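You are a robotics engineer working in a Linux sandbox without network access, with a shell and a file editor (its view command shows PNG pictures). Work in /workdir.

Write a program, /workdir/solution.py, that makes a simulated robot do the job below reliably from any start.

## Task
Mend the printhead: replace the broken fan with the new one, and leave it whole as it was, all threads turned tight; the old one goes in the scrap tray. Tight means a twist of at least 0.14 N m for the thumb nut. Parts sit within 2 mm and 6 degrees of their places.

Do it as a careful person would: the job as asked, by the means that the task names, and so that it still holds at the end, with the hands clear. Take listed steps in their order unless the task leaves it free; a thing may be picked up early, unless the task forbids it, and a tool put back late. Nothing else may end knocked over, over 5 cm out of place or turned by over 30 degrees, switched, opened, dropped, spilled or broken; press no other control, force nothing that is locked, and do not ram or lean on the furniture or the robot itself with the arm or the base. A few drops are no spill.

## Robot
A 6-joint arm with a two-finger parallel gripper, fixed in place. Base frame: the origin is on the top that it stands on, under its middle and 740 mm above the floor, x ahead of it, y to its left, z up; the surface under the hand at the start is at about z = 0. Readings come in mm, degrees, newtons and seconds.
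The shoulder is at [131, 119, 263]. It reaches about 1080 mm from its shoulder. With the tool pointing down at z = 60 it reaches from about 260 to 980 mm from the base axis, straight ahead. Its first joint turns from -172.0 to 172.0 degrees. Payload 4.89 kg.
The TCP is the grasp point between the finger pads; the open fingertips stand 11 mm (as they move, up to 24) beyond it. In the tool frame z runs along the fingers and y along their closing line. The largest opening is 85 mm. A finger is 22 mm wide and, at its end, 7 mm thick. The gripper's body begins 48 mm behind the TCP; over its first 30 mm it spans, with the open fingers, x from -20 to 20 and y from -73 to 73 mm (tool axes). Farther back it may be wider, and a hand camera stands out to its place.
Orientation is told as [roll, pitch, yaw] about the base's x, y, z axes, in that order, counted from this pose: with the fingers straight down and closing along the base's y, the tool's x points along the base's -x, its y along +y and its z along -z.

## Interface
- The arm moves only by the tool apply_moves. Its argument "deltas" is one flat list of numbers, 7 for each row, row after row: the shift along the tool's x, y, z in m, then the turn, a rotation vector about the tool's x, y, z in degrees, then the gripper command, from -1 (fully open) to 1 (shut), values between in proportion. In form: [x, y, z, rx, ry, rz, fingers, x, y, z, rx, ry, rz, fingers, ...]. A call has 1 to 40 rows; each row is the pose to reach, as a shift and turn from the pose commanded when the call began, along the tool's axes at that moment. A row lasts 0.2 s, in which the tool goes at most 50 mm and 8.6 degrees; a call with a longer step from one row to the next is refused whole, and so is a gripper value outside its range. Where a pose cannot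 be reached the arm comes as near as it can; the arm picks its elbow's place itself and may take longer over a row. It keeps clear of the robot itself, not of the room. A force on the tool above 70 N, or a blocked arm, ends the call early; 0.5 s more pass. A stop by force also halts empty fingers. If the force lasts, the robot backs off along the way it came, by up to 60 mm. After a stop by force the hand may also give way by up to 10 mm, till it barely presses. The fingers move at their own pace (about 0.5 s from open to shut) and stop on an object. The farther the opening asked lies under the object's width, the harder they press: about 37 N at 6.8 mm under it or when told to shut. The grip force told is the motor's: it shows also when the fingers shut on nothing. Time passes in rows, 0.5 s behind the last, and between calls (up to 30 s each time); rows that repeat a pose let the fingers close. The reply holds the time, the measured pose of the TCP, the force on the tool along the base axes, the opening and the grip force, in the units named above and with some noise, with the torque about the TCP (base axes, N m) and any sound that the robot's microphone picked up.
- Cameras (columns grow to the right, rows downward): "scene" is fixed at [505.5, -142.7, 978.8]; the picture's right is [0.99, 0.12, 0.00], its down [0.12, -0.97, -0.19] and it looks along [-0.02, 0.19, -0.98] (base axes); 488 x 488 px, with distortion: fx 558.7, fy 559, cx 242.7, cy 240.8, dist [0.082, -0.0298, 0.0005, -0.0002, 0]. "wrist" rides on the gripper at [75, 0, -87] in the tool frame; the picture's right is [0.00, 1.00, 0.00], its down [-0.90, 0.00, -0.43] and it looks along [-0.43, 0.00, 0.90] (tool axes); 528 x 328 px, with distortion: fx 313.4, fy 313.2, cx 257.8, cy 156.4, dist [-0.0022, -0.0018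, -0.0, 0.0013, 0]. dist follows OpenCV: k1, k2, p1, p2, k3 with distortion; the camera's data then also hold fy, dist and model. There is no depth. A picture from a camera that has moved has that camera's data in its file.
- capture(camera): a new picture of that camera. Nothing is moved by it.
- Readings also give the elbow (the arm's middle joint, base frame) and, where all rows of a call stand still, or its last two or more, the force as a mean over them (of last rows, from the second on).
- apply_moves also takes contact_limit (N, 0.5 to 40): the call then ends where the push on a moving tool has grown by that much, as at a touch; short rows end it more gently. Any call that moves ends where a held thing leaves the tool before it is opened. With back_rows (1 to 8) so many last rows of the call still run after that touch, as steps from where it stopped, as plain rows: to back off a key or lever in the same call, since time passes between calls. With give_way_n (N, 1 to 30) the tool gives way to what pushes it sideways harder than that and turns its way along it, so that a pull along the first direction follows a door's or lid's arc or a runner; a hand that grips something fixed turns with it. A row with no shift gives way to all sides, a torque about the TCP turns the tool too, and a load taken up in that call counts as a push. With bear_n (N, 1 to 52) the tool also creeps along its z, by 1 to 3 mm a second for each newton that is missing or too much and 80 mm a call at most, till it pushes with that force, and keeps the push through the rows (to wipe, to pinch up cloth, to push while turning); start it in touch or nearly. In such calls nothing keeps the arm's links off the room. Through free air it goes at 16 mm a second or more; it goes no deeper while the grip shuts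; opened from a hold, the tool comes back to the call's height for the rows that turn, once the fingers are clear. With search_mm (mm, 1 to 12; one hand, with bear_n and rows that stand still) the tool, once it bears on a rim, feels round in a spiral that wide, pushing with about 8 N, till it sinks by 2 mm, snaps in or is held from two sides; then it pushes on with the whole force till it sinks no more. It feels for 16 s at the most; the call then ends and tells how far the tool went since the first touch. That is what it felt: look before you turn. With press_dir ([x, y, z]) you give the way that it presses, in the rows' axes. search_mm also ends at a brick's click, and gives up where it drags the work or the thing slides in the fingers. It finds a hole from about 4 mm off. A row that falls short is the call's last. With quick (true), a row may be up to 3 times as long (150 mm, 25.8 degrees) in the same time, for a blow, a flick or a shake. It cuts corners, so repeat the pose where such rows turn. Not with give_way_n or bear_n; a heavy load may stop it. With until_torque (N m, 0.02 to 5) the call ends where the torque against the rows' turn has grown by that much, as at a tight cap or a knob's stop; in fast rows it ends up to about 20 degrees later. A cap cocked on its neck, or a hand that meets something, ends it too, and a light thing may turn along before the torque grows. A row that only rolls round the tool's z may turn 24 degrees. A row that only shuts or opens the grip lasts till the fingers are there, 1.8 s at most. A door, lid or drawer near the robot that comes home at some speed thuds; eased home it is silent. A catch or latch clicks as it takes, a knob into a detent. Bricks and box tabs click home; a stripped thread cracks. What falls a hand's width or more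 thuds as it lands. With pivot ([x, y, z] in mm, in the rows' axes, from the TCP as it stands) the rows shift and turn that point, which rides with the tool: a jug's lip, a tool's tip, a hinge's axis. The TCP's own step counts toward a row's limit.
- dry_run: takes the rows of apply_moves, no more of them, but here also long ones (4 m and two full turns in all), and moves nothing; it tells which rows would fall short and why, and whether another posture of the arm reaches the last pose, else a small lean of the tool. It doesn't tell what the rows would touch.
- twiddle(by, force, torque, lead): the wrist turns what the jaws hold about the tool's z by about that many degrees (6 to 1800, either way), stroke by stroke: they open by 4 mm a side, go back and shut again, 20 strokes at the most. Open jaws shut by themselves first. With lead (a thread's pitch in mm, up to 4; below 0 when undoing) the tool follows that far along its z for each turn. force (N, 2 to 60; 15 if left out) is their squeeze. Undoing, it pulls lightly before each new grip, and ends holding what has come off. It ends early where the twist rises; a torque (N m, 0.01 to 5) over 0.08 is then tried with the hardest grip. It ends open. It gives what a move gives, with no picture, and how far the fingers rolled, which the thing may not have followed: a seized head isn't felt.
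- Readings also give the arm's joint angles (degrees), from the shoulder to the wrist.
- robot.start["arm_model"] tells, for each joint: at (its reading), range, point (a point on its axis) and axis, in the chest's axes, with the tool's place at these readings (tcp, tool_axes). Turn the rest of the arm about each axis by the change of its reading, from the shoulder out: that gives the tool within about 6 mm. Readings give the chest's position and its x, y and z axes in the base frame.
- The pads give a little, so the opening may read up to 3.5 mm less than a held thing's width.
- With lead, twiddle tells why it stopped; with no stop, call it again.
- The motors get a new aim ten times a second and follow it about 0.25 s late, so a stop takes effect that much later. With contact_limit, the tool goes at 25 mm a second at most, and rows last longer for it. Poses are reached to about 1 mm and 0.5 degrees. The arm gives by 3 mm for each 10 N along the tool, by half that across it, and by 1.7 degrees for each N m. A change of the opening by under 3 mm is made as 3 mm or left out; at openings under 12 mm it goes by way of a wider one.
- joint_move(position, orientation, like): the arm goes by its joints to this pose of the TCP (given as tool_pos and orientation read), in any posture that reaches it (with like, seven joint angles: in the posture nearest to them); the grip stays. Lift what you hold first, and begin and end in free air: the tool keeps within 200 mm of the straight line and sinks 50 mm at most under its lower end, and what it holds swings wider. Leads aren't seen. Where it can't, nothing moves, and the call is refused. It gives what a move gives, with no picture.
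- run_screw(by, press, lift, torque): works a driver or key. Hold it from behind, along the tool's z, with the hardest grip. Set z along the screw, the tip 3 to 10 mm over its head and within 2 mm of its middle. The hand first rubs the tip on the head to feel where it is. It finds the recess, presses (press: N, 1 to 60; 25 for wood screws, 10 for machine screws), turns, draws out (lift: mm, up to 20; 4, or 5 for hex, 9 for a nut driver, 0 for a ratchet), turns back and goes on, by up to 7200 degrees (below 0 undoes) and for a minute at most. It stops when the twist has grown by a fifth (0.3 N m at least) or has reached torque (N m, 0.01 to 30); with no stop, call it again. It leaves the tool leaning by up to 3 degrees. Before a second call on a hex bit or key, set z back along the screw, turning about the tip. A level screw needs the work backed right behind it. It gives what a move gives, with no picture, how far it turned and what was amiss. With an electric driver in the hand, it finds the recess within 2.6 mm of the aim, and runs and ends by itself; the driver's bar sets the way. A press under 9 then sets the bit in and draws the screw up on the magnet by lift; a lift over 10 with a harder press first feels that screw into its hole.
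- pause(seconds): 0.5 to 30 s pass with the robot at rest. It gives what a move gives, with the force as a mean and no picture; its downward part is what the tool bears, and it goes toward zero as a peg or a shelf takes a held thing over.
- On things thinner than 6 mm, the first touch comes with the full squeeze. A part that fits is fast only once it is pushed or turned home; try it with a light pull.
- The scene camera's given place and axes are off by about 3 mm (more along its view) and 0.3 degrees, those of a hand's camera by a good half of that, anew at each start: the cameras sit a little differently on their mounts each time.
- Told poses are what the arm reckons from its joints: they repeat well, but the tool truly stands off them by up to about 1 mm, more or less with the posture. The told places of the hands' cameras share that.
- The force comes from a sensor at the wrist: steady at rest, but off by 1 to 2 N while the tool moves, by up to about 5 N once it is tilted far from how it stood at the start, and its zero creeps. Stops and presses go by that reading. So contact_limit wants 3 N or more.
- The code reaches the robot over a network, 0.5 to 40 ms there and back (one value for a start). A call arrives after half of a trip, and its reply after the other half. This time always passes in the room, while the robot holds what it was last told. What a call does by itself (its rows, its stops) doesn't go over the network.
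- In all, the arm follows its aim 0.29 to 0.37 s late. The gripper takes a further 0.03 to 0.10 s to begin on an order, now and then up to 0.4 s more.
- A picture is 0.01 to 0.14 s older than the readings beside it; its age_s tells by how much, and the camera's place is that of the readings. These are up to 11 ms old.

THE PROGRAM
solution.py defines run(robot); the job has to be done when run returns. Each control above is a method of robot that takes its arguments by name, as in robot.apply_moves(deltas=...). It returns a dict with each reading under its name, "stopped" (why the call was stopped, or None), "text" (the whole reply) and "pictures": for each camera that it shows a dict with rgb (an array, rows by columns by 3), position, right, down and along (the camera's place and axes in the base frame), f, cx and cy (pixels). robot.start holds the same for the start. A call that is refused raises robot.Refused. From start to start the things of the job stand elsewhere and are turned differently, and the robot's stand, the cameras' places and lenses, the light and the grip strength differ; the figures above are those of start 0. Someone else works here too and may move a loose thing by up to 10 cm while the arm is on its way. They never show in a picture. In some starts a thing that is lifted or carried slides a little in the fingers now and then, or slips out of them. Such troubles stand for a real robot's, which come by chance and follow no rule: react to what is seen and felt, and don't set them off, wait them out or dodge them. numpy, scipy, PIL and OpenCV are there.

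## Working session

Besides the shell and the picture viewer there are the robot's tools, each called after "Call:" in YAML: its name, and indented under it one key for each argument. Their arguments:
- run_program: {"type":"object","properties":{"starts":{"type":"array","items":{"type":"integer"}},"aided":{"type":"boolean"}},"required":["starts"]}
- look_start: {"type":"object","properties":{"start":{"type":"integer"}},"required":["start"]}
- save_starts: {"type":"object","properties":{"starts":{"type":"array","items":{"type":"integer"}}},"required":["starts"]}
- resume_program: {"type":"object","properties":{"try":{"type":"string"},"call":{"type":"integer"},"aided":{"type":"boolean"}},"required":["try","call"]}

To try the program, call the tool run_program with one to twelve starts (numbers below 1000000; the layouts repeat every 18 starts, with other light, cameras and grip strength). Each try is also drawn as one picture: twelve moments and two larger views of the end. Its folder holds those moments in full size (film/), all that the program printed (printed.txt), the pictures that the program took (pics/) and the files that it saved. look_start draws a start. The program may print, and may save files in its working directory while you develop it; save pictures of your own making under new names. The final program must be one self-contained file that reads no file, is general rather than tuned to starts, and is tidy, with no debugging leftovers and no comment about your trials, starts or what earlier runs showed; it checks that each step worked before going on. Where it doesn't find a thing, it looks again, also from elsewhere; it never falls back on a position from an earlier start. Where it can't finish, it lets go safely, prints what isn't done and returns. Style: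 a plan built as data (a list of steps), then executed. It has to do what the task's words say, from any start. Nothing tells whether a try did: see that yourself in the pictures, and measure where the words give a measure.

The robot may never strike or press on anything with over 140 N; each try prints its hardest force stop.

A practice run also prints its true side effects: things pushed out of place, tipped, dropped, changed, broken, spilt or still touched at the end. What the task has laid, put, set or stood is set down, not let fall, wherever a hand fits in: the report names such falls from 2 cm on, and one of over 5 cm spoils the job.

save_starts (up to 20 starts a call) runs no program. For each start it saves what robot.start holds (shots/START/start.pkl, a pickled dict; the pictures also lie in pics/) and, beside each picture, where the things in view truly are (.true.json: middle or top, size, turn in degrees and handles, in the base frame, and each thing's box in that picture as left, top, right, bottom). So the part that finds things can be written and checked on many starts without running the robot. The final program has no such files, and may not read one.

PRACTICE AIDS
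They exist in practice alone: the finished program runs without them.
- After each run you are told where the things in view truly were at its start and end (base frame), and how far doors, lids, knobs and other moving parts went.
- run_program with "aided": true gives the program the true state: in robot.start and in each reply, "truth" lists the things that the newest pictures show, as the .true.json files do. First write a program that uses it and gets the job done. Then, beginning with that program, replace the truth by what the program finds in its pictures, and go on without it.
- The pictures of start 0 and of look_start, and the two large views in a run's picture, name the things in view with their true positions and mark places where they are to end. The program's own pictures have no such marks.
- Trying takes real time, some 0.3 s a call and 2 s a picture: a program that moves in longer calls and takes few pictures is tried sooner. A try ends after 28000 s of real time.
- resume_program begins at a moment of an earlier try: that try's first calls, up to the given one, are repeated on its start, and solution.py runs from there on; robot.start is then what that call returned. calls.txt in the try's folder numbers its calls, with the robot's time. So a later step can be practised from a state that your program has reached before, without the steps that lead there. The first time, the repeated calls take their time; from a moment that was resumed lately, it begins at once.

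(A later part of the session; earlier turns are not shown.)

```bash
cd /workdir; ls; ls runs; wc -l dev/*.py; cat dev/geo.py dev/arm.py
```

```text
dev
pics
runs
shots
solution.py
start0
002_start0
003_start0
004_start0
005_start0
006_start0
007_start0
009_start0
009_start3
  133 dev/arm.py
   31 dev/base0.py
   45 dev/base1.py
   11 dev/build.py
   87 dev/find.py
  131 dev/geo.py
  731 dev/job.py
   18 dev/mont.py
   16 dev/rect.py
  207 dev/shapes.py
   33 dev/t1.py
   24 dev/t2.py
   45 dev/wrap.py
 1512 total
import math

import cv2
import numpy as np
from scipy import ndimage
from scipy.spatial.transform import Rotation


# ---------------------------------------------------------------- geometry (mm, degrees)

def wrap(angle, period=360.0):
    return (angle + period / 2) % period - period / 2


def pose(xyz=(0, 0, 0), yaw=0.0, pitch=0.0, roll=0.0):
    """A 4x4 pose: rolled about x, pitched about y, turned about z, then shifted."""
    m = np.eye(4)
    m[:3, :3] = Rotation.from_euler("xyz", [roll, pitch, yaw], degrees=True).as_matrix()
    m[:3, 3] = xyz
    return m


def nudge(vector):
    """The pose made of a shift and a rotation vector."""
    m = np.eye(4)
    m[:3, :3] = Rotation.from_rotvec(vector[3:6], degrees=True).as_matrix()
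    m[:3, 3] = vector[:3]
    return m


def as_vector(m):
    return np.r_[m[:3, 3], Rotation.from_matrix(m[:3, :3]).as_rotvec(degrees=True)]


def inv(m):
    return np.linalg.inv(m)


def apply(m, points):
    return np.asarray(points, float) @ m[:3, :3].T + m[:3, 3]


def yaw_of(m):
    return math.degrees(math.atan2(m[1, 0] - m[0, 1], m[0, 0] + m[1, 1]))


def tilt_of(m):
    return math.degrees(math.acos(min(1.0, max(-1.0, m[2, 2]))))


def lifted(m, dz):
    return pose((0, 0, dz)) @ m


def apart(a, b):
    """Level distance between two poses."""
    return float(np.hypot(*(a[:2, 3] - b[:2, 3])))


def grid(*axes):
    return np.stack(np.meshgrid(*axes, indexing="ij"), -1).reshape(-1, len(axes))


def span(half, step):
    n = int(round(half / step))
    return np.arange(-n, n + 1) * float(step)


def sample(image, uv):
    """Bilinear values of an image at pixel positions of any shape; 0 outside it."""
    flat = np.ascontiguousarray(uv, np.float32).reshape(-1, 2)
    count = len(flat)
    flat = np.vstack([flat, np.zeros((-count % 1024, 2), np.float32)]).reshape(-1, 1024, 2)
    values = cv2.remap(image, flat, None, cv2.INTER_LINEAR)
    return values.reshape((-1,) + image.shape[2:])[:count].reshape(uv.shape[:-1] + image.shape[2:])


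# ---------------------------------------------------------------- pictures

class View:
    """A picture with its camera; `mount` corrects the camera's told pose."""

    def __init__(self, picture, mount=np.eye(4)):
        self.rgb = np.asarray(picture["rgb"], np.float32)
        self.smooth = cv2.GaussianBlur(self.rgb, (0, 0), 0.8)
        self.told = np.eye(4)
        axes = np.column_stack([picture["right"], picture["down"], picture["along"]])
        self.told[:3, :3] = Rotation.from_matrix(axes).as_matrix()
        self.told[:3, 3] = picture["position"]
        self.frame = self.told @ mount
        self.focal = np.array([picture["f"], picture.get("fy", picture["f"])], float)
        self.centre = np.array([picture["cx"], picture["cy"]], float)
        self.dist = np.asarray(picture.get("dist", np.zeros(5)), float)

    @property
    def eye(self):
        return self.frame[:3, 3]

    def _distort(self, xy):
        k1, k2, p1, p2, k3 = self.dist
        x, y = xy[..., 0], xy[..., 1]
        r2 = np.minimum(x * x + y * y, 1.5)
        radial = 1 + r2 * (k1 + r2 * (k2 + r2 * k3))
        return np.stack([x * radial + 2 * p1 * x * y + p2 * (r2 + 2 * x * x),
                         y * radial + p1 * (r2 + 2 * y * y) + 2 * p2 * x * y], -1)

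    def project(self, points, frame=None):
        frame = self.frame if frame is None else frame
        local = (np.asarray(points, float) - frame[:3, 3]) @ frame[:3, :3]
        xy = np.clip(local[..., :2] / np.maximum(local[..., 2:], 1.0), -5, 5)
        return self._distort(xy) * self.focal + self.centre

    def ray(self, uv):
        seen = (np.asarray(uv, float) - self.centre) / self.focal
        xy = seen.copy()
        for _ in range(8):
            xy += seen - self._distort(xy)
        direction = np.concatenate([xy, np.ones(xy.shape[:-1] + (1,))], -1) @ self.frame[:3, :3].T
        return direction / np.linalg.norm(direction, axis=-1, keepdims=True)

    def on_level(self, uv, z):
        direction = self.ray(uv)
        return self.eye + direction * ((z - self.eye[2]) / np.minimum(direction[..., 2:], -1e-3))

    def inside(self, uv, margin=2):
        rows, cols = self.rgb.shape[:2]
        return ((uv[..., 0] > margin) & (uv[..., 0] < cols - 1 - margin)
                & (uv[..., 1] > margin) & (uv[..., 1] < rows - 1 - margin))

    def mm_per_px(self, point):
        return float(np.linalg.norm(np.asarray(point) - self.eye) / self.focal[0])
from find import *
#--
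# ---------------------------------------------------------------- the arm
# The hand's frame sits at the TCP with z up the fingers and y along their closing line;
# the wrist camera is on its -x side.

TO_TOOL = np.array([-1.0, 1.0, -1.0])
FULL_OPENING = 85.0
WRIST_RANGE = 160.0


class Setback(Exception):
    """A step went wrong in a way that a fresh look and a new attempt may mend."""


def finger_reach(opening):
    """How far the fingertips stand beyond the TCP."""
    return float(np.interp(opening, (0, 22, 30, 50, 60, 72, 85), (24, 24.3, 23.8, 21.4, 19.2, 15.9, 11.1)))


def hand_points(opening):
    """Points on the lower and outer faces of the fingers, the gripper's body and the camera."""
    tip, half = -finger_reach(opening), opening / 2
    slices = [((-11, 0, 11), (half, half + 8), tip), ((-11, 0, 11), (half + 14,), tip + 14),
              ((-13, 0, 13), (half + 21,), tip + 30), ((-18, 0, 18), (half + 12, half + 32), tip + 48),
              ((-20, 0, 20), (0, 25, 50, 73), 50), ((-45, 45), (0, 30), 80), ((-100, -80, -58), (0, 22), 68)]
    return np.array([(x, side * y, z) for xs, ys, z in slices for x in xs for y in ys for side in (1, -1)], float)


class Arm:
    """Straight moves, always reckoned from the measured pose."""

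    def __init__(self, robot):
        self.robot = robot
        self.fingers = -1.0
        self.load = None
        self._read(robot.start)
        self.pillar = np.add(robot.start["arm_model"]["point"][0], robot.start["chest position"])[:2]
        x, y = self.hand[:2, 3] - self.pillar
        self.side_offset = math.hypot(x, y) * math.sin(math.atan2(y, x) - math.radians(self.joints[0]))
        self.wrist_zero = wrap(self.joints[6] - self.joints[0] + yaw_of(self.hand))

    def _read(self, reply):
        roll, pitch, yaw = reply["orientation"]
        self.hand = pose(reply["tool_pos"], yaw, pitch, roll)
        self.opening = reply["grip_width"]
        self.force = np.array(reply.get("mean force", reply["ft_force"]), float)
        self.twist = reply["wrist_torque"][2]
        self.joints = reply["joint angles"]
        self.stopped = reply["stopped"] or ""
        if self.load is not None and (self.opening < self.load - 6 or "left the tool" in self.stopped):
            self.load = None
            raise Setback("the part slipped out of the fingers")

    @property
    def at(self):
        return self.hand[:3, 3].copy()

    def heading(self, xyz):
        """The hand's yaw at this place with the wrist in the middle of its range."""
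        x, y = np.asarray(xyz)[:2] - self.pillar
        swing = math.asin(min(1.0, max(-1.0, self.side_offset / max(1.0, math.hypot(x, y)))))
        return math.degrees(math.atan2(y, x) - swing) + self.wrist_zero

    def wrist(self, goal):
        return wrap(self.heading(goal[:3, 3]) - yaw_of(goal))

    def reaches(self, goal):
        distance = np.linalg.norm(goal[:2, 3] - self.pillar)
        return 270 < distance < 900 - 0.2 * goal[2, 3] and abs(self.wrist(goal)) < WRIST_RANGE

    def _run(self, steps, rest=0, **limits):
        """Runs poses given relative to the hand; True if nothing stopped it."""
        rows = [np.r_[v[:3] * TO_TOOL / 1000, v[3:] * TO_TOOL, self.fingers] for v in map(as_vector, steps)]
        rows += rows[-1:] * rest
        self._read(self.robot.apply_moves(deltas=np.concatenate(rows).tolist(), **limits))
        return not self.stopped

    def move(self, goal, pace=35.0, rest=0, guard=None):
        """Goes straight to a pose. With a guard (N) it stops at a touch and returns False."""
        start = self.hand
        turn = self.heading(goal[:3, 3]) - self.wrist(goal) - self.heading(start[:3, 3]) + self.joints[6]
        turn += wrap(yaw_of(goal) - yaw_of(start) - turn)
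        lean = as_vector(inv(pose(yaw=turn) @ start) @ goal)[3:]
        shift = goal[:3, 3] - start[:3, 3]

        def partway(share):
            m = pose(yaw=share * turn) @ start @ nudge(np.r_[0, 0, 0, share * lean])
            m[:3, 3] = start[:3, 3] + share * shift
            return m

        count = max(1, math.ceil(max(np.linalg.norm(shift) / pace, (abs(turn) + np.linalg.norm(lean)) / 8)))
        if count > 36 or abs(turn) > 170:
            return self.move(partway(0.5), pace, 0, guard) and self.move(goal, pace, rest, guard)
        limits = {"contact_limit": guard} if guard else {}
        free = self._run([inv(start) @ partway(k / count) for k in range(1, count + 1)], rest, **limits)
        miss = as_vector(inv(self.hand) @ goal)
        if not guard and (not free or np.linalg.norm(miss[:3]) > 8 or np.linalg.norm(miss[3:]) > 4):
            raise Setback("the arm fell short of a pose")
        return free

    def settle(self, goal, within=0.25):
        """Goes to a pose nearby and takes out what is left of the error."""
        for _ in range(3):
            self.move(goal, pace=10, rest=1)
            miss = as_vector(inv(self.hand) @ goal)
            if np.linalg.norm(miss[:2]) < within and np.linalg.norm(miss[3:]) < 2 * within:
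                break

    def rise(self, dz, pace=35.0, guard=None):
        return self.move(lifted(self.hand, dz), pace, guard=guard)

    def open_to(self, opening):
        self.load = None
        self.fingers = 1 - 2 * opening / FULL_OPENING
        self._run([np.eye(4)], rest=1)

    def grip(self, width):
        """Shuts the fingers; True if they hold something of this width."""
        self.fingers = 1.0
        self._run([np.eye(4)], rest=2)
        self.load = width if -3.5 < self.opening - width < 2.2 else None
        return self.load is not None

    def twiddle(self, degrees, lead, torque):
        """Turns a nut for a while; True if it ends holding the nut."""
        self.load = None
        reply = self.robot.twiddle(by=degrees, lead=math.copysign(lead, degrees), force=15, torque=torque)
        self._read(reply)
        holding = reply["finger_force"] > 5 and self.opening > 12
        self.load = self.opening if holding else None
        self.fingers = 1.0 if holding else 1 - 2 * max(self.opening, 32) / FULL_OPENING
        return holding
```

```bash
cd /workdir; cat dev/job.py
```

```text
from arm import *
from collections import namedtuple
#--
# ---------------------------------------------------------------- the things

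# colour, area: the patch it is known by; width: across the grip; bite: how deep the fingertips go;
# period: the turn after which it looks the same; seat: the height of its top in the whole head.
Kind = namedtuple("Kind", "colour area width height bite period seat half")
KINDS = {
    "nut": Kind("brass", (170, 1300), 22, 15, 10.5, 360, 99, (11, 11)),
    "guard": Kind("white", (900, 5000), 50, 9, 7.0, 180, 84, (25, 25)),
    "duct": Kind("teal", (1300, 6500), 54, 14, 11.5, 360, 75, (27, 27)),
    "old fan": Kind("red", (90, 480), 50, 15, 12.5, 90, 61, (25, 25)),
    "new fan": Kind("green", (90, 480), 50, 15, 12.5, 90, 61, (25, 25)),
    "tray": Kind("red", (4000, 26000), 110, 30, 0, 180, 0, (55, 60)),
}
# Boxes (x from, x to, half of y, height) that hold the head.
HEAD_BOXES = [(-61, 61, 49, 9), (-36, 36, 33, 17), (-64, 0, 7, 38), (0, 52, 18, 76), (-28, 28, 28, 92)]
TRAY_FLOOR = 4.0
PITCH = 0.8
TIGHTENING_TORQUE = 0.2
TRAVEL_Z, SURVEY_Z = 150.0, 340.0
MAP_CELL, MAP_HALF = 4.0, 540.0


def kind_name(name):
    return "nut" if name.startswith("nut") else name


def kind(name):
    return KINDS[kind_name(name)]


def outline_of(name):
    return OUTLINES[kind_name(name)]


def face_points(name):
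    """Points of a part's frame at which its colour shows."""
    if kind_name(name) == "tray":
        return rectangle(40, 45, -15, pitch=8).points
    radii = {"nut": (5, 8), "guard": (19, 22), "duct": (19, 23)}.get(kind_name(name), (3, 6))
    return np.vstack([circles(radius).points for radius in radii])


def in_box(m, xy, low, high, margin):
    local = apply(inv(pose(m[:3, 3], yaw_of(m))), np.column_stack([xy, 0 * xy[:, 0]]))[:, :2]
    return ((local > np.subtract(low, margin)) & (local < np.add(high, margin))).all(1)


# ---------------------------------------------------------------- seeing the bench

class Bench:
    """What is known of the bench and the things on it, and the looking that tells it."""

    def __init__(self, robot, arm):
        self.robot, self.arm = robot, arm
        self.mount = np.eye(4)
        self.head = None
        self.where = {}
        self.bare = self.tall = None

    @property
    def level(self):
        return self.head[2, 3] if self.head is not None else 0.0

    def look(self, camera="wrist"):
        picture = self.robot.capture(camera=camera)["pictures"][camera]
        return Colours(View(picture, self.mount if camera == "wrist" else np.eye(4)))

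    def seat(self, name, stud=(0, 0)):
        return self.head @ pose((*stud, kind(name).seat))

    # -- the map

    def cells(self):
        return grid(span(MAP_HALF, MAP_CELL), span(MAP_HALF, MAP_CELL)) + self.map_middle

    def lookup(self, layer, xy):
        index = np.round((np.asarray(xy)[..., :2] - self.map_middle + MAP_HALF) / MAP_CELL).astype(int)
        index = np.clip(index, 0, len(layer) - 1)
        return layer[index[..., 0], index[..., 1]]

    def draw_map(self, looks):
        """From looks (with the hand's pose) all round the head: bare bench, and heights of other things."""
        self.map_middle = self.head[:2, 3].copy()
        xy = self.cells()
        side = int(math.sqrt(len(xy)))
        seen, bare = np.zeros(len(xy), bool), np.zeros(len(xy), bool)
        for colours, hand in looks:
            clear = np.ones(colours.paper.shape, np.uint8)
            for sign in (1, -1):
                finger = grid((-16, 16), (sign * 39, sign * 58, sign * 80), (-14, 10, 45))
                finger = finger[(finger[:, 2] > 0) | (np.abs(finger[:, 1]) < 60)]
                corners = colours.view.project(apply(hand, finger)).astype(np.int32)
                cv2.fillConvexPoly(clear, cv2.convexHull(corners), 0)
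            uv = colours.view.project(np.column_stack([xy, np.full(len(xy), self.level)]))
            visible = sample(clear.astype(np.float32), uv) > 0.99
            plain = cv2.morphologyEx((colours.masks["bench"] & ~colours.paper).astype(np.uint8), cv2.MORPH_OPEN, disc(3))
            seen |= visible
            bare |= visible & (sample(plain.astype(np.float32), uv) > 0.99)
        known = np.linalg.norm(xy - self.map_middle, axis=1) < 100
        for name, m in self.where.items():
            known |= in_box(m, xy, np.negative(kind(name).half), kind(name).half, 28)
        other = (seen & ~bare & ~known).reshape(side, side).astype(np.uint8)
        other = cv2.morphologyEx(other, cv2.MORPH_OPEN, disc(3))
        self.tall = np.minimum(3 * MAP_CELL * ndimage.distance_transform_edt(other), 280)
        self.bare = MAP_CELL * ndimage.distance_transform_edt(bare.reshape(side, side))

    def heights(self, xy, margin, without=None):
        """How high things stand over the bench within the margin of these places."""
        tall = self.lookup(self.tall, xy)
        top = np.where(tall > 0, tall + 3 * margin, -50.0)
        for low, high, half, height in HEAD_BOXES:
            top = np.maximum(top, np.where(in_box(self.head, xy, (low, -half), (high, half), margin), height, top))
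        for name, m in self.where.items():
            if name == without:
                continue
            half = np.array(kind(name).half, float)
            inside = in_box(m, xy, -half, half + ((20, 0) if name == "duct" else 0), margin)
            if name == "tray":
                inside &= ~in_box(m, xy, -half + 4, half - 4, -margin)
            top = np.maximum(top, np.where(inside, m[2, 3] - self.level, top))
        return top

    def crowding(self, hand, opening, without=None, margins=((2, 1.0), (7, 0.1), (16, 0.02))):
        """How much the hand at this pose would be in the way of things; 0 if well clear."""
        points = apply(hand, hand_points(opening))
        return sum(weight * np.clip(self.heights(points[:, :2], margin, without) + 2 + self.level - points[:, 2], 0, 10).sum()
                   for margin, weight in margins)

    # -- finding parts

    def sightings(self, colours, name):
        """Rough places of a loose thing in a picture, nearest to its last known place first."""
        own = kind(name)
        found = []
        for point in colours.blobs(own.colour, self.level + own.height, *own.area):
            near = circles(14).points + point
            if colours.share("paper", point[None]) > 0.5 or np.linalg.norm(point - self.head[:3, 3]) > 900:
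                continue
            if self.tall is not None and self.lookup(self.tall, point) > 60:
                continue
            if name == "new fan" and colours.share("black", near) < 0.4:
                continue
            found.append(point)
        last = self.where.get(name, self.head)[:3, 3]
        return sorted(found, key=lambda point: np.linalg.norm(point - last))

    def fit(self, colours, name, guesses, shifts, spread):
        """The best fitting pose from these guesses and shifts, with its merit (0 to 1)."""
        best = (None, 0.0)
        for guess in best_poses(colours.view, outline_of(name), guesses, shifts):
            m, share = refine(colours.view, outline_of(name), guess, spread)
            merit = share * min(1.0, 0.3 + 1.4 * colours.share(kind(name).colour, apply(m, face_points(name))))
            if merit > best[1]:
                best = (m, merit)
        return best

    def fit_lying(self, colours, name, point):
        """The pose of a thing that lies flat about where the ray to this point goes, or None."""
        own, eye = kind(name), colours.view.eye
        reach, step = (27, 3) if name == "tray" else (12, 1.5)
        yaws = [0] if kind_name(name) == "nut" else np.arange(0, own.period, 5)
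        best = (None, 0.0)
        for height in own.height + np.array([0, 6, 46, 54, 61, 68, 75, 84, 90]):
            middle = eye + (point - eye) * (self.level + height - eye[2]) / (point[2] - eye[2])
            if height > own.height + 6 and np.linalg.norm(middle[:2] - self.head[:2, 3]) > 50:
                continue
            spread = (3, 3, 0.3, 0.2, 0.2, 3) if kind_name(name) in ("nut", "tray") else (3, 3, 3, 3, 3, 3)
            m, merit = self.fit(colours, name, [pose(middle, yaw) for yaw in yaws],
                                grid(span(reach, step), span(reach, step), [0]), spread)
            if merit > best[1] + 0.05:
                best = (m, merit)
            if best[1] > 0.75 or name == "tray":
                break
        note("lying", name, best)
        return best[0] if best[1] > (0.35 if name == "tray" else 0.5) else None

    def find_in(self, colours, name):
        for point in self.sightings(colours, name)[:4]:
            m = self.fit_lying(colours, name, point)
            twins = [other for key, other in self.where.items() if key != name and kind_name(key) == kind_name(name)]
            if m is not None and all(apart(m, other) > 12 for other in twins):
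                self.where[name] = m
                return m
        return None

    def fit_seated(self, colours, name):
        """The pose of a plate on the studs, at or over its seat, or None."""
        spread = (1, 1, 2, 2, 2, 1.5)
        m, merit = self.fit(colours, name, [self.seat(name)], grid([0], [0], np.arange(0.0, 36, 1.5)), spread)
        note("seated", name, (m, merit))
        return m if merit > 0.5 and apart(m, self.head) < 4 else None

    def nut_height(self, colours, stud):
        """How far over its seat a nut stands on this stud, or None."""
        seat = self.seat("nut", stud)
        m, merit = self.fit(colours, "nut", [seat], grid([0], [0], np.arange(-1.0, 8)), (0.15, 0.15, 3, 0.3, 0.3, 0.1))
        note("nut on stud", stud, (m, merit))
        return m[2, 3] - seat[2, 3] if merit > 0.5 and apart(m, seat) < 1.5 else None

    def fit_held(self, colours, name, last):
        """The pose of the held part, which may have slid from `last` (in the hand's frame), or None."""
        hand, is_nut = self.arm.hand, kind_name(name) == "nut"
        spread = (2, 1, 0.4, 0.3, 1, 0.1) if is_nut else (2, 1, 2, 0.7, 3, 1)
        m, share = refine(colours.view, outline_of(name), hand @ last, spread)
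        guesses = [hand @ pose(last[:3, 3]) @ pose(pitch=pitch) @ pose(-last[:3, 3]) @ last for pitch in span(24, 4)]
        shifts = grid(span(12, 1.5), [0], span(9, 3)) @ hand[:3, :3].T
        other, merit = self.fit(colours, name, guesses, shifts, (2, 1, 2, 0.7, 3, 1))
        if merit > share + (0.08 if is_nut else 0.02):
            m, share = other, merit
        note("held", name, (m, share), as_vector(inv(hand) @ m))
        return m if share > 0.42 else None


# ---------------------------------------------------------------- the work

class Job:
    def __init__(self, robot):
        self.arm = Arm(robot)
        self.bench = Bench(robot, self.arm)
        self.held = None
        self.in_hand = None
        self.bad_spots = []

    # -- getting about

    def travel(self, goal, rest=0):
        """Up, across and down to a pose, clear of everything on the bench."""
        arm, bench = self.arm, self.bench
        z = SURVEY_Z
        if bench.tall is not None:
            path = np.linspace(arm.at, goal[:3, 3], 30)
            z = SURVEY_Z if bench.lookup(bench.tall, path).max() > 110 else TRAVEL_Z
        z += bench.level
        if arm.at[2] < z - 15:
            arm.rise(z - arm.at[2])
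        over = lifted(goal, max(0.0, z - goal[2, 3]))
        arm.move(over, rest=rest if over[2, 3] == goal[2, 3] else 0)
        if over[2, 3] > goal[2, 3]:
            arm.move(goal, pace=25, rest=rest)

    def over(self, xy, z, wrist=None):
        """A hand pose over a place, with this wrist angle or else with little turning."""
        wrist = np.clip(self.arm.joints[6], -110, 110) if wrist is None else wrist
        outward = np.asarray(xy)[:2] - self.arm.pillar
        distance = np.linalg.norm(outward)
        xy = self.arm.pillar + outward * np.clip(distance, 290, 890 - 0.2 * z) / distance
        return pose((*xy, self.bench.level + z), self.arm.heading(xy) - wrist)

    def over_head(self, z):
        """The hand over the stack, fingers across its free sides."""
        options = [pose((*self.bench.head[:2, 3], self.bench.level + z), yaw_of(self.bench.head) + turn)
                   for turn in (0, 180)]
        return min(options, key=lambda goal: abs(self.arm.wrist(goal)))

    def look_from(self, goal):
        self.travel(goal, rest=2)
        return self.bench.look()

    # -- the survey

    def find_head(self):
        arm, bench = self.arm, self.bench
        arm.open_to(FULL_OPENING)
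        here = self.over(arm.at, SURVEY_Z, 0)
        sweep = [self.over(arm.pillar + pose(yaw=bearing)[:2, 0] * distance, SURVEY_Z, 0)
                 for turn in (0, 35, 70, 105, 70, 35, 0, -35, -70, -105) for distance in (330, 620)
                 for bearing in [np.clip(arm.heading(arm.at) + turn, -140, 140)]]
        for lookout in [None, here] + sweep:
            guesses = [] if lookout is None else guess_heads(self.look_from(lookout))
            for guess in (guesses + guess_heads(bench.look("scene")))[:3]:
                if self.confirm_head(guess):
                    return
        raise Setback("the printhead is nowhere to be seen")

    def confirm_head(self, guess):
        """Looks from four sides, high up; the head must show at one place from all of them."""
        wrists = sorted((-135, -45, 45, 135), reverse=self.arm.joints[6] > 0)
        looks, heads = [], []
        for wrist in wrists:
            looks.append((self.look_from(self.over(guess[:2, 3], SURVEY_Z, wrist)), self.arm.hand))
            heads.append([head for head in guess_heads(looks[-1][0]) if apart(head, guess) < 40][:1])
            if len(heads) == 2 and not any(heads):
                return False
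        heads = sum(heads, [])
        middle = np.median([head[:3, 3] for head in heads], axis=0)
        heads = [head for head in heads if apart(head, pose(middle)) < 7]
        if len(heads) < 2:
            return False
        spout = np.column_stack([grid([30, 34, 38], span(12, 4)), np.full(21, 71.0)])
        yaw = yaw_of(heads[0]) + np.mean([wrap(yaw_of(head) - yaw_of(heads[0]), 180) for head in heads])
        self.bench.head = max((pose(middle, yaw + turn) for turn in (0, 180)),
                              key=lambda head: sum(colours.share("teal", apply(head, spout)) for colours, _ in looks))
        self.survey = looks
        return True

    def map_bench(self):
        bench = self.bench
        for colours, _ in self.survey:
            if "tray" not in bench.where:
                bench.find_in(colours, "tray")
            for point in bench.sightings(colours, "new fan")[:1]:
                bench.where.setdefault("new fan", pose(point))
        bench.draw_map(self.survey)

    def feel_bench(self):
        """Touches the bench with the fingertips to learn its height."""
        arm, bench = self.arm, self.bench
        goal = self.free_spot("nut 1", pose((0, 0, -14)))
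        arm.open_to(kind("nut").width)
< truncated lines 313-389 >
...self.in_hand = inv(self.arm.hand) @ m
        return m

    def pick_up(self, name, m):
        arm, bench = self.arm, self.bench
        hand = self.grasp_for(name, m)
        arm.open_to(kind(name).width + 14)
        on_head = apart(m, bench.head) < 60
        self.travel(lifted(hand, max(36.0, bench.level + 122 - hand[2, 3] if on_head else 0)), rest=2)
        colours = bench.look()
        again = bench.fit_seated(colours, name) if apart(m, bench.head) < 4 else None
        again = bench.find_in(colours, name) if again is None else again
        if again is None or apart(again, m) > 6:
            raise Setback(f"the {name} is no longer where it was")
        if tilt_of(again) < 2:
            again = pose(again[:3, 3], yaw_of(again))
        period = 1 if kind_name(name) == "nut" else 90
        again = again @ pose(yaw=period * round((yaw_of(m) - yaw_of(again)) / period))
        self.close_on(name, again, self.grasp_for(name, again) if tilt_of(again) > 2 else
                      pose(again[:3, 3], yaw_of(hand) + wrap(yaw_of(again) - yaw_of(m))) @ pose((0, 0, np.linalg.norm(hand[:3, 3] - m[:3, 3]))))
        clear = bench.level + STUD_TOP + kind(name).height + 4 - again[2, 3] if on_head else 8
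        if not arm.rise(clear, pace=4, guard=14):
            arm.rise(hand[2, 3] - arm.at[2], pace=4, guard=6)
            self.let_go()
            raise Setback(f"the {name} does not come free")

    # -- setting down

    def free_spot(self, name, in_hand):
        """The hand pose that sets a part down on bare bench near the head, with room all round."""
        bench, own = self.bench, kind(name)
        radius = np.hypot(*own.half) + (12 if name == "duct" else 0)
        ring = np.vstack([circles(r, pitch=8).points[:, :2] for r in (radius / 2, radius + 8, radius + 24)])
        options = []
        for distance in range(110, 260, 15):
            for xy in circles(distance, pitch=20).points[:, :2] + bench.head[:2, 3]:
                room = bench.lookup(bench.bare, xy) - radius
                if room < 8 or any(apart(pose((*xy, 0)), bad) < 50 for bad in self.bad_spots):
                    continue
                crowd = (bench.heights(ring + xy, 2, name) > 0).mean()
                options.append((distance / 40 + 100 * crowd + max(0, 45 - room) / 10, xy))
        best = (np.inf, None)
        for cost, xy in sorted(options, key=lambda option: option[0])[:40]:
            for turn in (0, 90, 180, 270):
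                hand = pose((*xy, bench.level + own.height - in_hand[2, 3]), yaw_of(self.over_head(0)) + turn)
                if self.arm.reaches(hand):
                    total = cost + bench.crowding(hand, own.width + 14, name) + 0.6 * (turn > 0) + abs(self.arm.wrist(hand)) / 200
                    best = min(best, (total, hand), key=lambda option: option[0])
        if best[1] is None:
            raise Setback(f"no room on the bench for the {name}")
        return best[1]

    def let_go(self, by=14.0):
        name = self.held
        self.bench.where[name] = self.arm.hand @ self.in_hand
        self.held = None
        self.arm.open_to(kind(name).width + by)

    def lower_onto(self, hand):
        """Lowers the held part till it touches; True if that is at about the height of this pose."""
        if self.arm.move(lifted(hand, -5), pace=1.6, guard=4):
            return False
        return self.arm.at[2] - hand[2, 3] < 12

    def lay_aside(self):
        """Sets the held part down on the bench."""
        for _ in range(4):
            hand = self.free_spot(self.held, self.in_hand)
            self.travel(lifted(hand, 22))
            if self.lower_onto(hand):
                self.let_go()
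                self.arm.rise(40)
                return
            self.bad_spots.append(hand)
        raise Setback(f"found no place to set the {self.held} down")

    def on_bench(self, name, m):
        return apart(m, self.bench.head) > 85 and m[2, 3] < self.bench.level + kind(name).height + 8

    def see_on_head(self, name):
        colours = self.look_from(self.over_head(132))
        m = self.bench.fit_seated(colours, name)
        if m is not None:
            self.bench.where[name] = m
        return m

    def fetch(self, name):
        """The pose of a plate, looking on the studs first if it was last there."""
        last = self.bench.where.get(name)
        m = self.see_on_head(name) if last is not None and apart(last, self.bench.head) < 30 else None
        return self.locate(name) if m is None else m

    def check_laid(self, name):
        """Looks at the part just set down, from where the hand is."""
        self.arm.move(self.arm.hand, rest=1)
        m = self.bench.find_in(self.bench.look(), name)
        if m is None or not self.on_bench(name, m):
            raise Setback(f"the {name} is not where it was set down")

    # -- the steps

    def at_nut(self, stud, height, wrist):
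        """The hand pose for turning a nut that stands this far over its seat."""
        top = self.bench.seat("nut", stud)[:3, 3] + (0, 0, height)
        return pose(top + (0, 0, finger_reach(22) - kind("nut").bite - 1), self.arm.heading(top) - wrist)

    def unscrew(self, name, stud):
        arm, bench = self.arm, self.bench
        arm.open_to(38)
        self.travel(lifted(self.at_nut(stud, 0, 75), 22), rest=2)
        for _ in range(8):
            height = bench.nut_height(bench.look(), stud)
            if height is None:
                return self.take_off(name)
            bench.where[name] = lifted(bench.seat(name, stud), height)
            hand = self.at_nut(stud, height, 75)
            if not arm.move(hand, pace=4, guard=8):
                raise Setback(f"the fingers met something on the way to {name}")
            arm.settle(hand)
            if arm.twiddle(-1800, PITCH, 0.5):
                break
            arm.move(arm.hand, rest=1)
        else:
            raise Setback(f"{name} does not come off")
        self.held, self.in_hand = name, pose((0, 0, kind(name).bite - finger_reach(22)))
        if not arm.rise(10, pace=3, guard=8):
            self.let_go()
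            raise Setback(f"{name} is still on its thread")
        self.lay_aside()
        self.check_laid(name)

    def take_off(self, name):
        m = self.locate(name) if kind_name(name) == "nut" else self.fetch(name)
        if not self.on_bench(name, m):
            self.pick_up(name, m)
            self.lay_aside()
            self.check_laid(name)

    def in_tray(self, m):
        local = inv(self.bench.where["tray"]) @ m
        return bool((np.abs(local[:2, 3]) < np.subtract(kind("tray").half, 22)).all() and local[2, 3] < -5)

    def scrap(self, name):
        arm, bench = self.arm, self.bench
        arm.open_to(FULL_OPENING)
        self.locate("tray")
        m = self.fetch(name)
        if self.in_tray(m):
            return
        self.pick_up(name, m)
        for _ in range(4):
            tray = bench.where["tray"]
            z = bench.level + TRAY_FLOOR + kind(name).height - self.in_hand[2, 3]
            hands = [pose((*tray[:2, 3], z), yaw_of(tray) + turn) for turn in (0, 90, 180, 270)]
            hand = min(hands, key=lambda h: bench.crowding(h, 58, name) + 1000 * (not arm.reaches(h)) + abs(arm.wrist(h)) / 200)
            self.travel(lifted(hand, 50), rest=2)
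            shifts = grid(span(9, 3), span(9, 3), [0])
            again, merit = bench.fit(bench.look(), "tray", [tray], shifts, (3, 3, 0.3, 0.2, 0.2, 3))
            note("tray again", (again, merit))
            if merit > 0.25 and apart(again, tray) < 6 and self.lower_onto(hand):
                break
            self.locate("tray")
        else:
            raise Setback("cannot get into the scrap tray")
        self.let_go(by=8)
        arm.rise(60, pace=15)
        colours = self.look_from(lifted(arm.hand, 70))
        if bench.find_in(colours, "tray") is None or bench.find_in(colours, name) is None or not self.in_tray(bench.where[name]):
            raise Setback(f"the {name} is not in the tray")

    def is_seated(self, name, m):
        error = inv(self.bench.seat(name)) @ m
        return (np.linalg.norm(error[:2, 3]) < 1.5 and abs(error[2, 3]) < 1.2 and tilt_of(error) < 2.5
                and abs(wrap(yaw_of(error), kind(name).period)) < 3)

    def line_up(self, name, seat, gap):
        """Brings the held part over its seat, its foot this far over the studs' tips."""
        arm, bench, own = self.arm, self.bench, kind(name)
        over = lifted(seat, STUD_TOP + gap + own.height - own.seat)

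        def hand_for():
            if kind_name(name) == "nut":
                upright = pose(yaw=yaw_of(self.in_hand))
                return pose(over[:3, 3], arm.heading(over[:3, 3]) + 75) @ upright @ inv(self.in_hand)
            hands = [over @ pose(yaw=turn) @ inv(self.in_hand) for turn in range(0, 360, own.period)]
            return min(hands, key=lambda hand: abs(arm.wrist(hand)) + 60 * (abs(wrap(yaw_of(hand) - yaw_of(seat), 180)) > 45))

        if apart(arm.hand, over) > 15:
            self.travel(lifted(hand_for(), 12), rest=1)
            self.see_held()
        for _ in range(4):
            if tilt_of(self.in_hand) > 14:
                raise Setback(f"the {name} has turned in the fingers")
            arm.settle(hand_for())
            error = inv(over) @ self.see_held()
            if np.linalg.norm(error[:2, 3]) < 0.35 and tilt_of(error) < 1.2:
                return

    def mount(self, name):
        arm, bench = self.arm, self.bench
        m = self.fetch(name)
        if self.is_seated(name, m):
            return
        self.pick_up(name, m)
        seat = bench.seat(name)
        for _ in range(4):
            self.line_up(name, seat, 4)
            if self.thread_on(name, seat):
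                break
        else:
            raise Setback(f"the {name} does not go onto the studs")
        self.let_go()
        m = self.see_on_head(name)
        if m is None or not self.is_seated(name, m):
            raise Setback(f"the {name} is not on its seat")

    def thread_on(self, name, seat):
        """Lowers the lined-up plate down the studs; True if it gets to its seat."""
        arm = self.arm

        def left():
            return (arm.hand @ self.in_hand)[2, 3] - seat[2, 3]

        start = arm.hand
        for _ in range(5):
            arm.rise(-left() - 3, pace=2, guard=7)
            if left() < 1.2:
                return True
            error = as_vector(inv(seat) @ self.see_held())
            note("stuck", left(), error, arm.force)
            if left() < 1.2:
                return True
            if start[2, 3] - arm.at[2] < 5.5:
                break
            part = pose((0, 0, error[2] + 0.5))
            turn = round(yaw_of(inv(seat) @ arm.hand @ self.in_hand) / 90) * 90
            arm.move(seat @ part @ pose(yaw=turn) @ inv(self.in_hand), pace=2, guard=10)
        arm.rise(start[2, 3] - arm.at[2], pace=3, guard=20)
        return False

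    def start_nut(self, name, stud):
        """Fetches a nut and sets it on the tip of its stud."""
        arm, bench = self.arm, self.bench
        self.pick_up(name, self.locate(name))
        seat = bench.seat(name, stud)
        for _ in range(4):
            self.line_up(name, seat, 3)
            arm.rise(-9, pace=0.8, guard=4)
            height = self.see_held()[2, 3] - seat[2, 3]
            note("nut on tip", height, arm.force)
            if height < 6.2:
                self.held = None
                bench.where[name] = lifted(seat, height)
                return
            arm.rise(5)
        raise Setback(f"{name} does not find its stud")

    def screw_on(self, name, stud):
        arm, bench = self.arm, self.bench
        height = None
        if apart(bench.where[name], bench.seat(name, stud)) < 10:
            arm.open_to(38)
            height = bench.nut_height(self.look_from(lifted(self.at_nut(stud, 0, -75), 26)), stud)
        if height is None:
            self.start_nut(name, stud)
        for _ in range(8):
            if height is not None:
                hand = self.at_nut(stud, height, -75)
                if not arm.move(hand, pace=4, guard=8):
                    raise Setback(f"the fingers met something on the way to {name}")
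                arm.settle(hand)
            arm.twiddle(1800, PITCH, TIGHTENING_TORQUE)
            tight = "rose to the torque" in arm.stopped
            arm.open_to(34)
            height = bench.nut_height(bench.look(), stud)
            if height is None:
                raise Setback(f"{name} has left its stud")
            if tight and height < 0.9:
                arm.rise(30)
                return
        raise Setback(f"{name} does not get tight")

    def inspect(self):
        bench = self.bench
        self.arm.open_to(FULL_OPENING)
        colours = self.look_from(self.over_head(136))
        heights = [bench.nut_height(colours, stud) for stud in STUDS]
        if any(height is None or height > 0.9 for height in heights):
            raise Setback("a nut is not down on the guard")

    # -- after a setback

    def empty_hand(self):
        """Sets down what is held, or notes where it was lost."""
        if self.held is not None and self.arm.load is None:
            self.bench.where[self.held] = self.arm.hand @ self.in_hand
            self.held = None
        if self.held is not None:
            self.lay_aside()

    def withdraw(self):
        self.arm.rise(max(0.0, self.bench.level + 250 - self.arm.at[2]))


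PLAN = [
    ("find the printhead", Job.find_head, ()),
    ("map the bench", Job.map_bench, ()),
    ("feel the bench's height", Job.feel_bench, ()),
    ("measure the printhead", Job.measure_head, ()),
    ("undo the first nut", Job.unscrew, ("nut 1", STUDS[0])),
    ("undo the second nut", Job.unscrew, ("nut 2", STUDS[1])),
    ("take the guard off", Job.take_off, ("guard",)),
    ("take the duct off", Job.take_off, ("duct",)),
    ("put the broken fan in the scrap tray", Job.scrap, ("old fan",)),
    ("fit the new fan", Job.mount, ("new fan",)),
    ("fit the duct", Job.mount, ("duct",)),
    ("fit the guard", Job.mount, ("guard",)),
    ("tighten the first nut", Job.screw_on, ("nut 1", STUDS[0])),
    ("tighten the second nut", Job.screw_on, ("nut 2", STUDS[1])),
    ("inspect the printhead", Job.inspect, ()),
]
ATTEMPTS = 7


def attempt(job, title, step, arguments):
    for _ in range(ATTEMPTS):
        try:
            job.empty_hand()
            step(job, *arguments)
            return True
        except (Setback, job.arm.robot.Refused) as trouble:
            print(f"{title}: {trouble}")
    return False


def run(robot):
    job = Job(robot)
    for number, (title, step, arguments) in enumerate(PLAN):
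        if not attempt(job, title, step, arguments):
            print("Not done: " + "; ".join(entry[0] for entry in PLAN[number:]))
            break
        print(f"done: {title}")
    attempt(job, "withdraw the hand", Job.withdraw, ())
```

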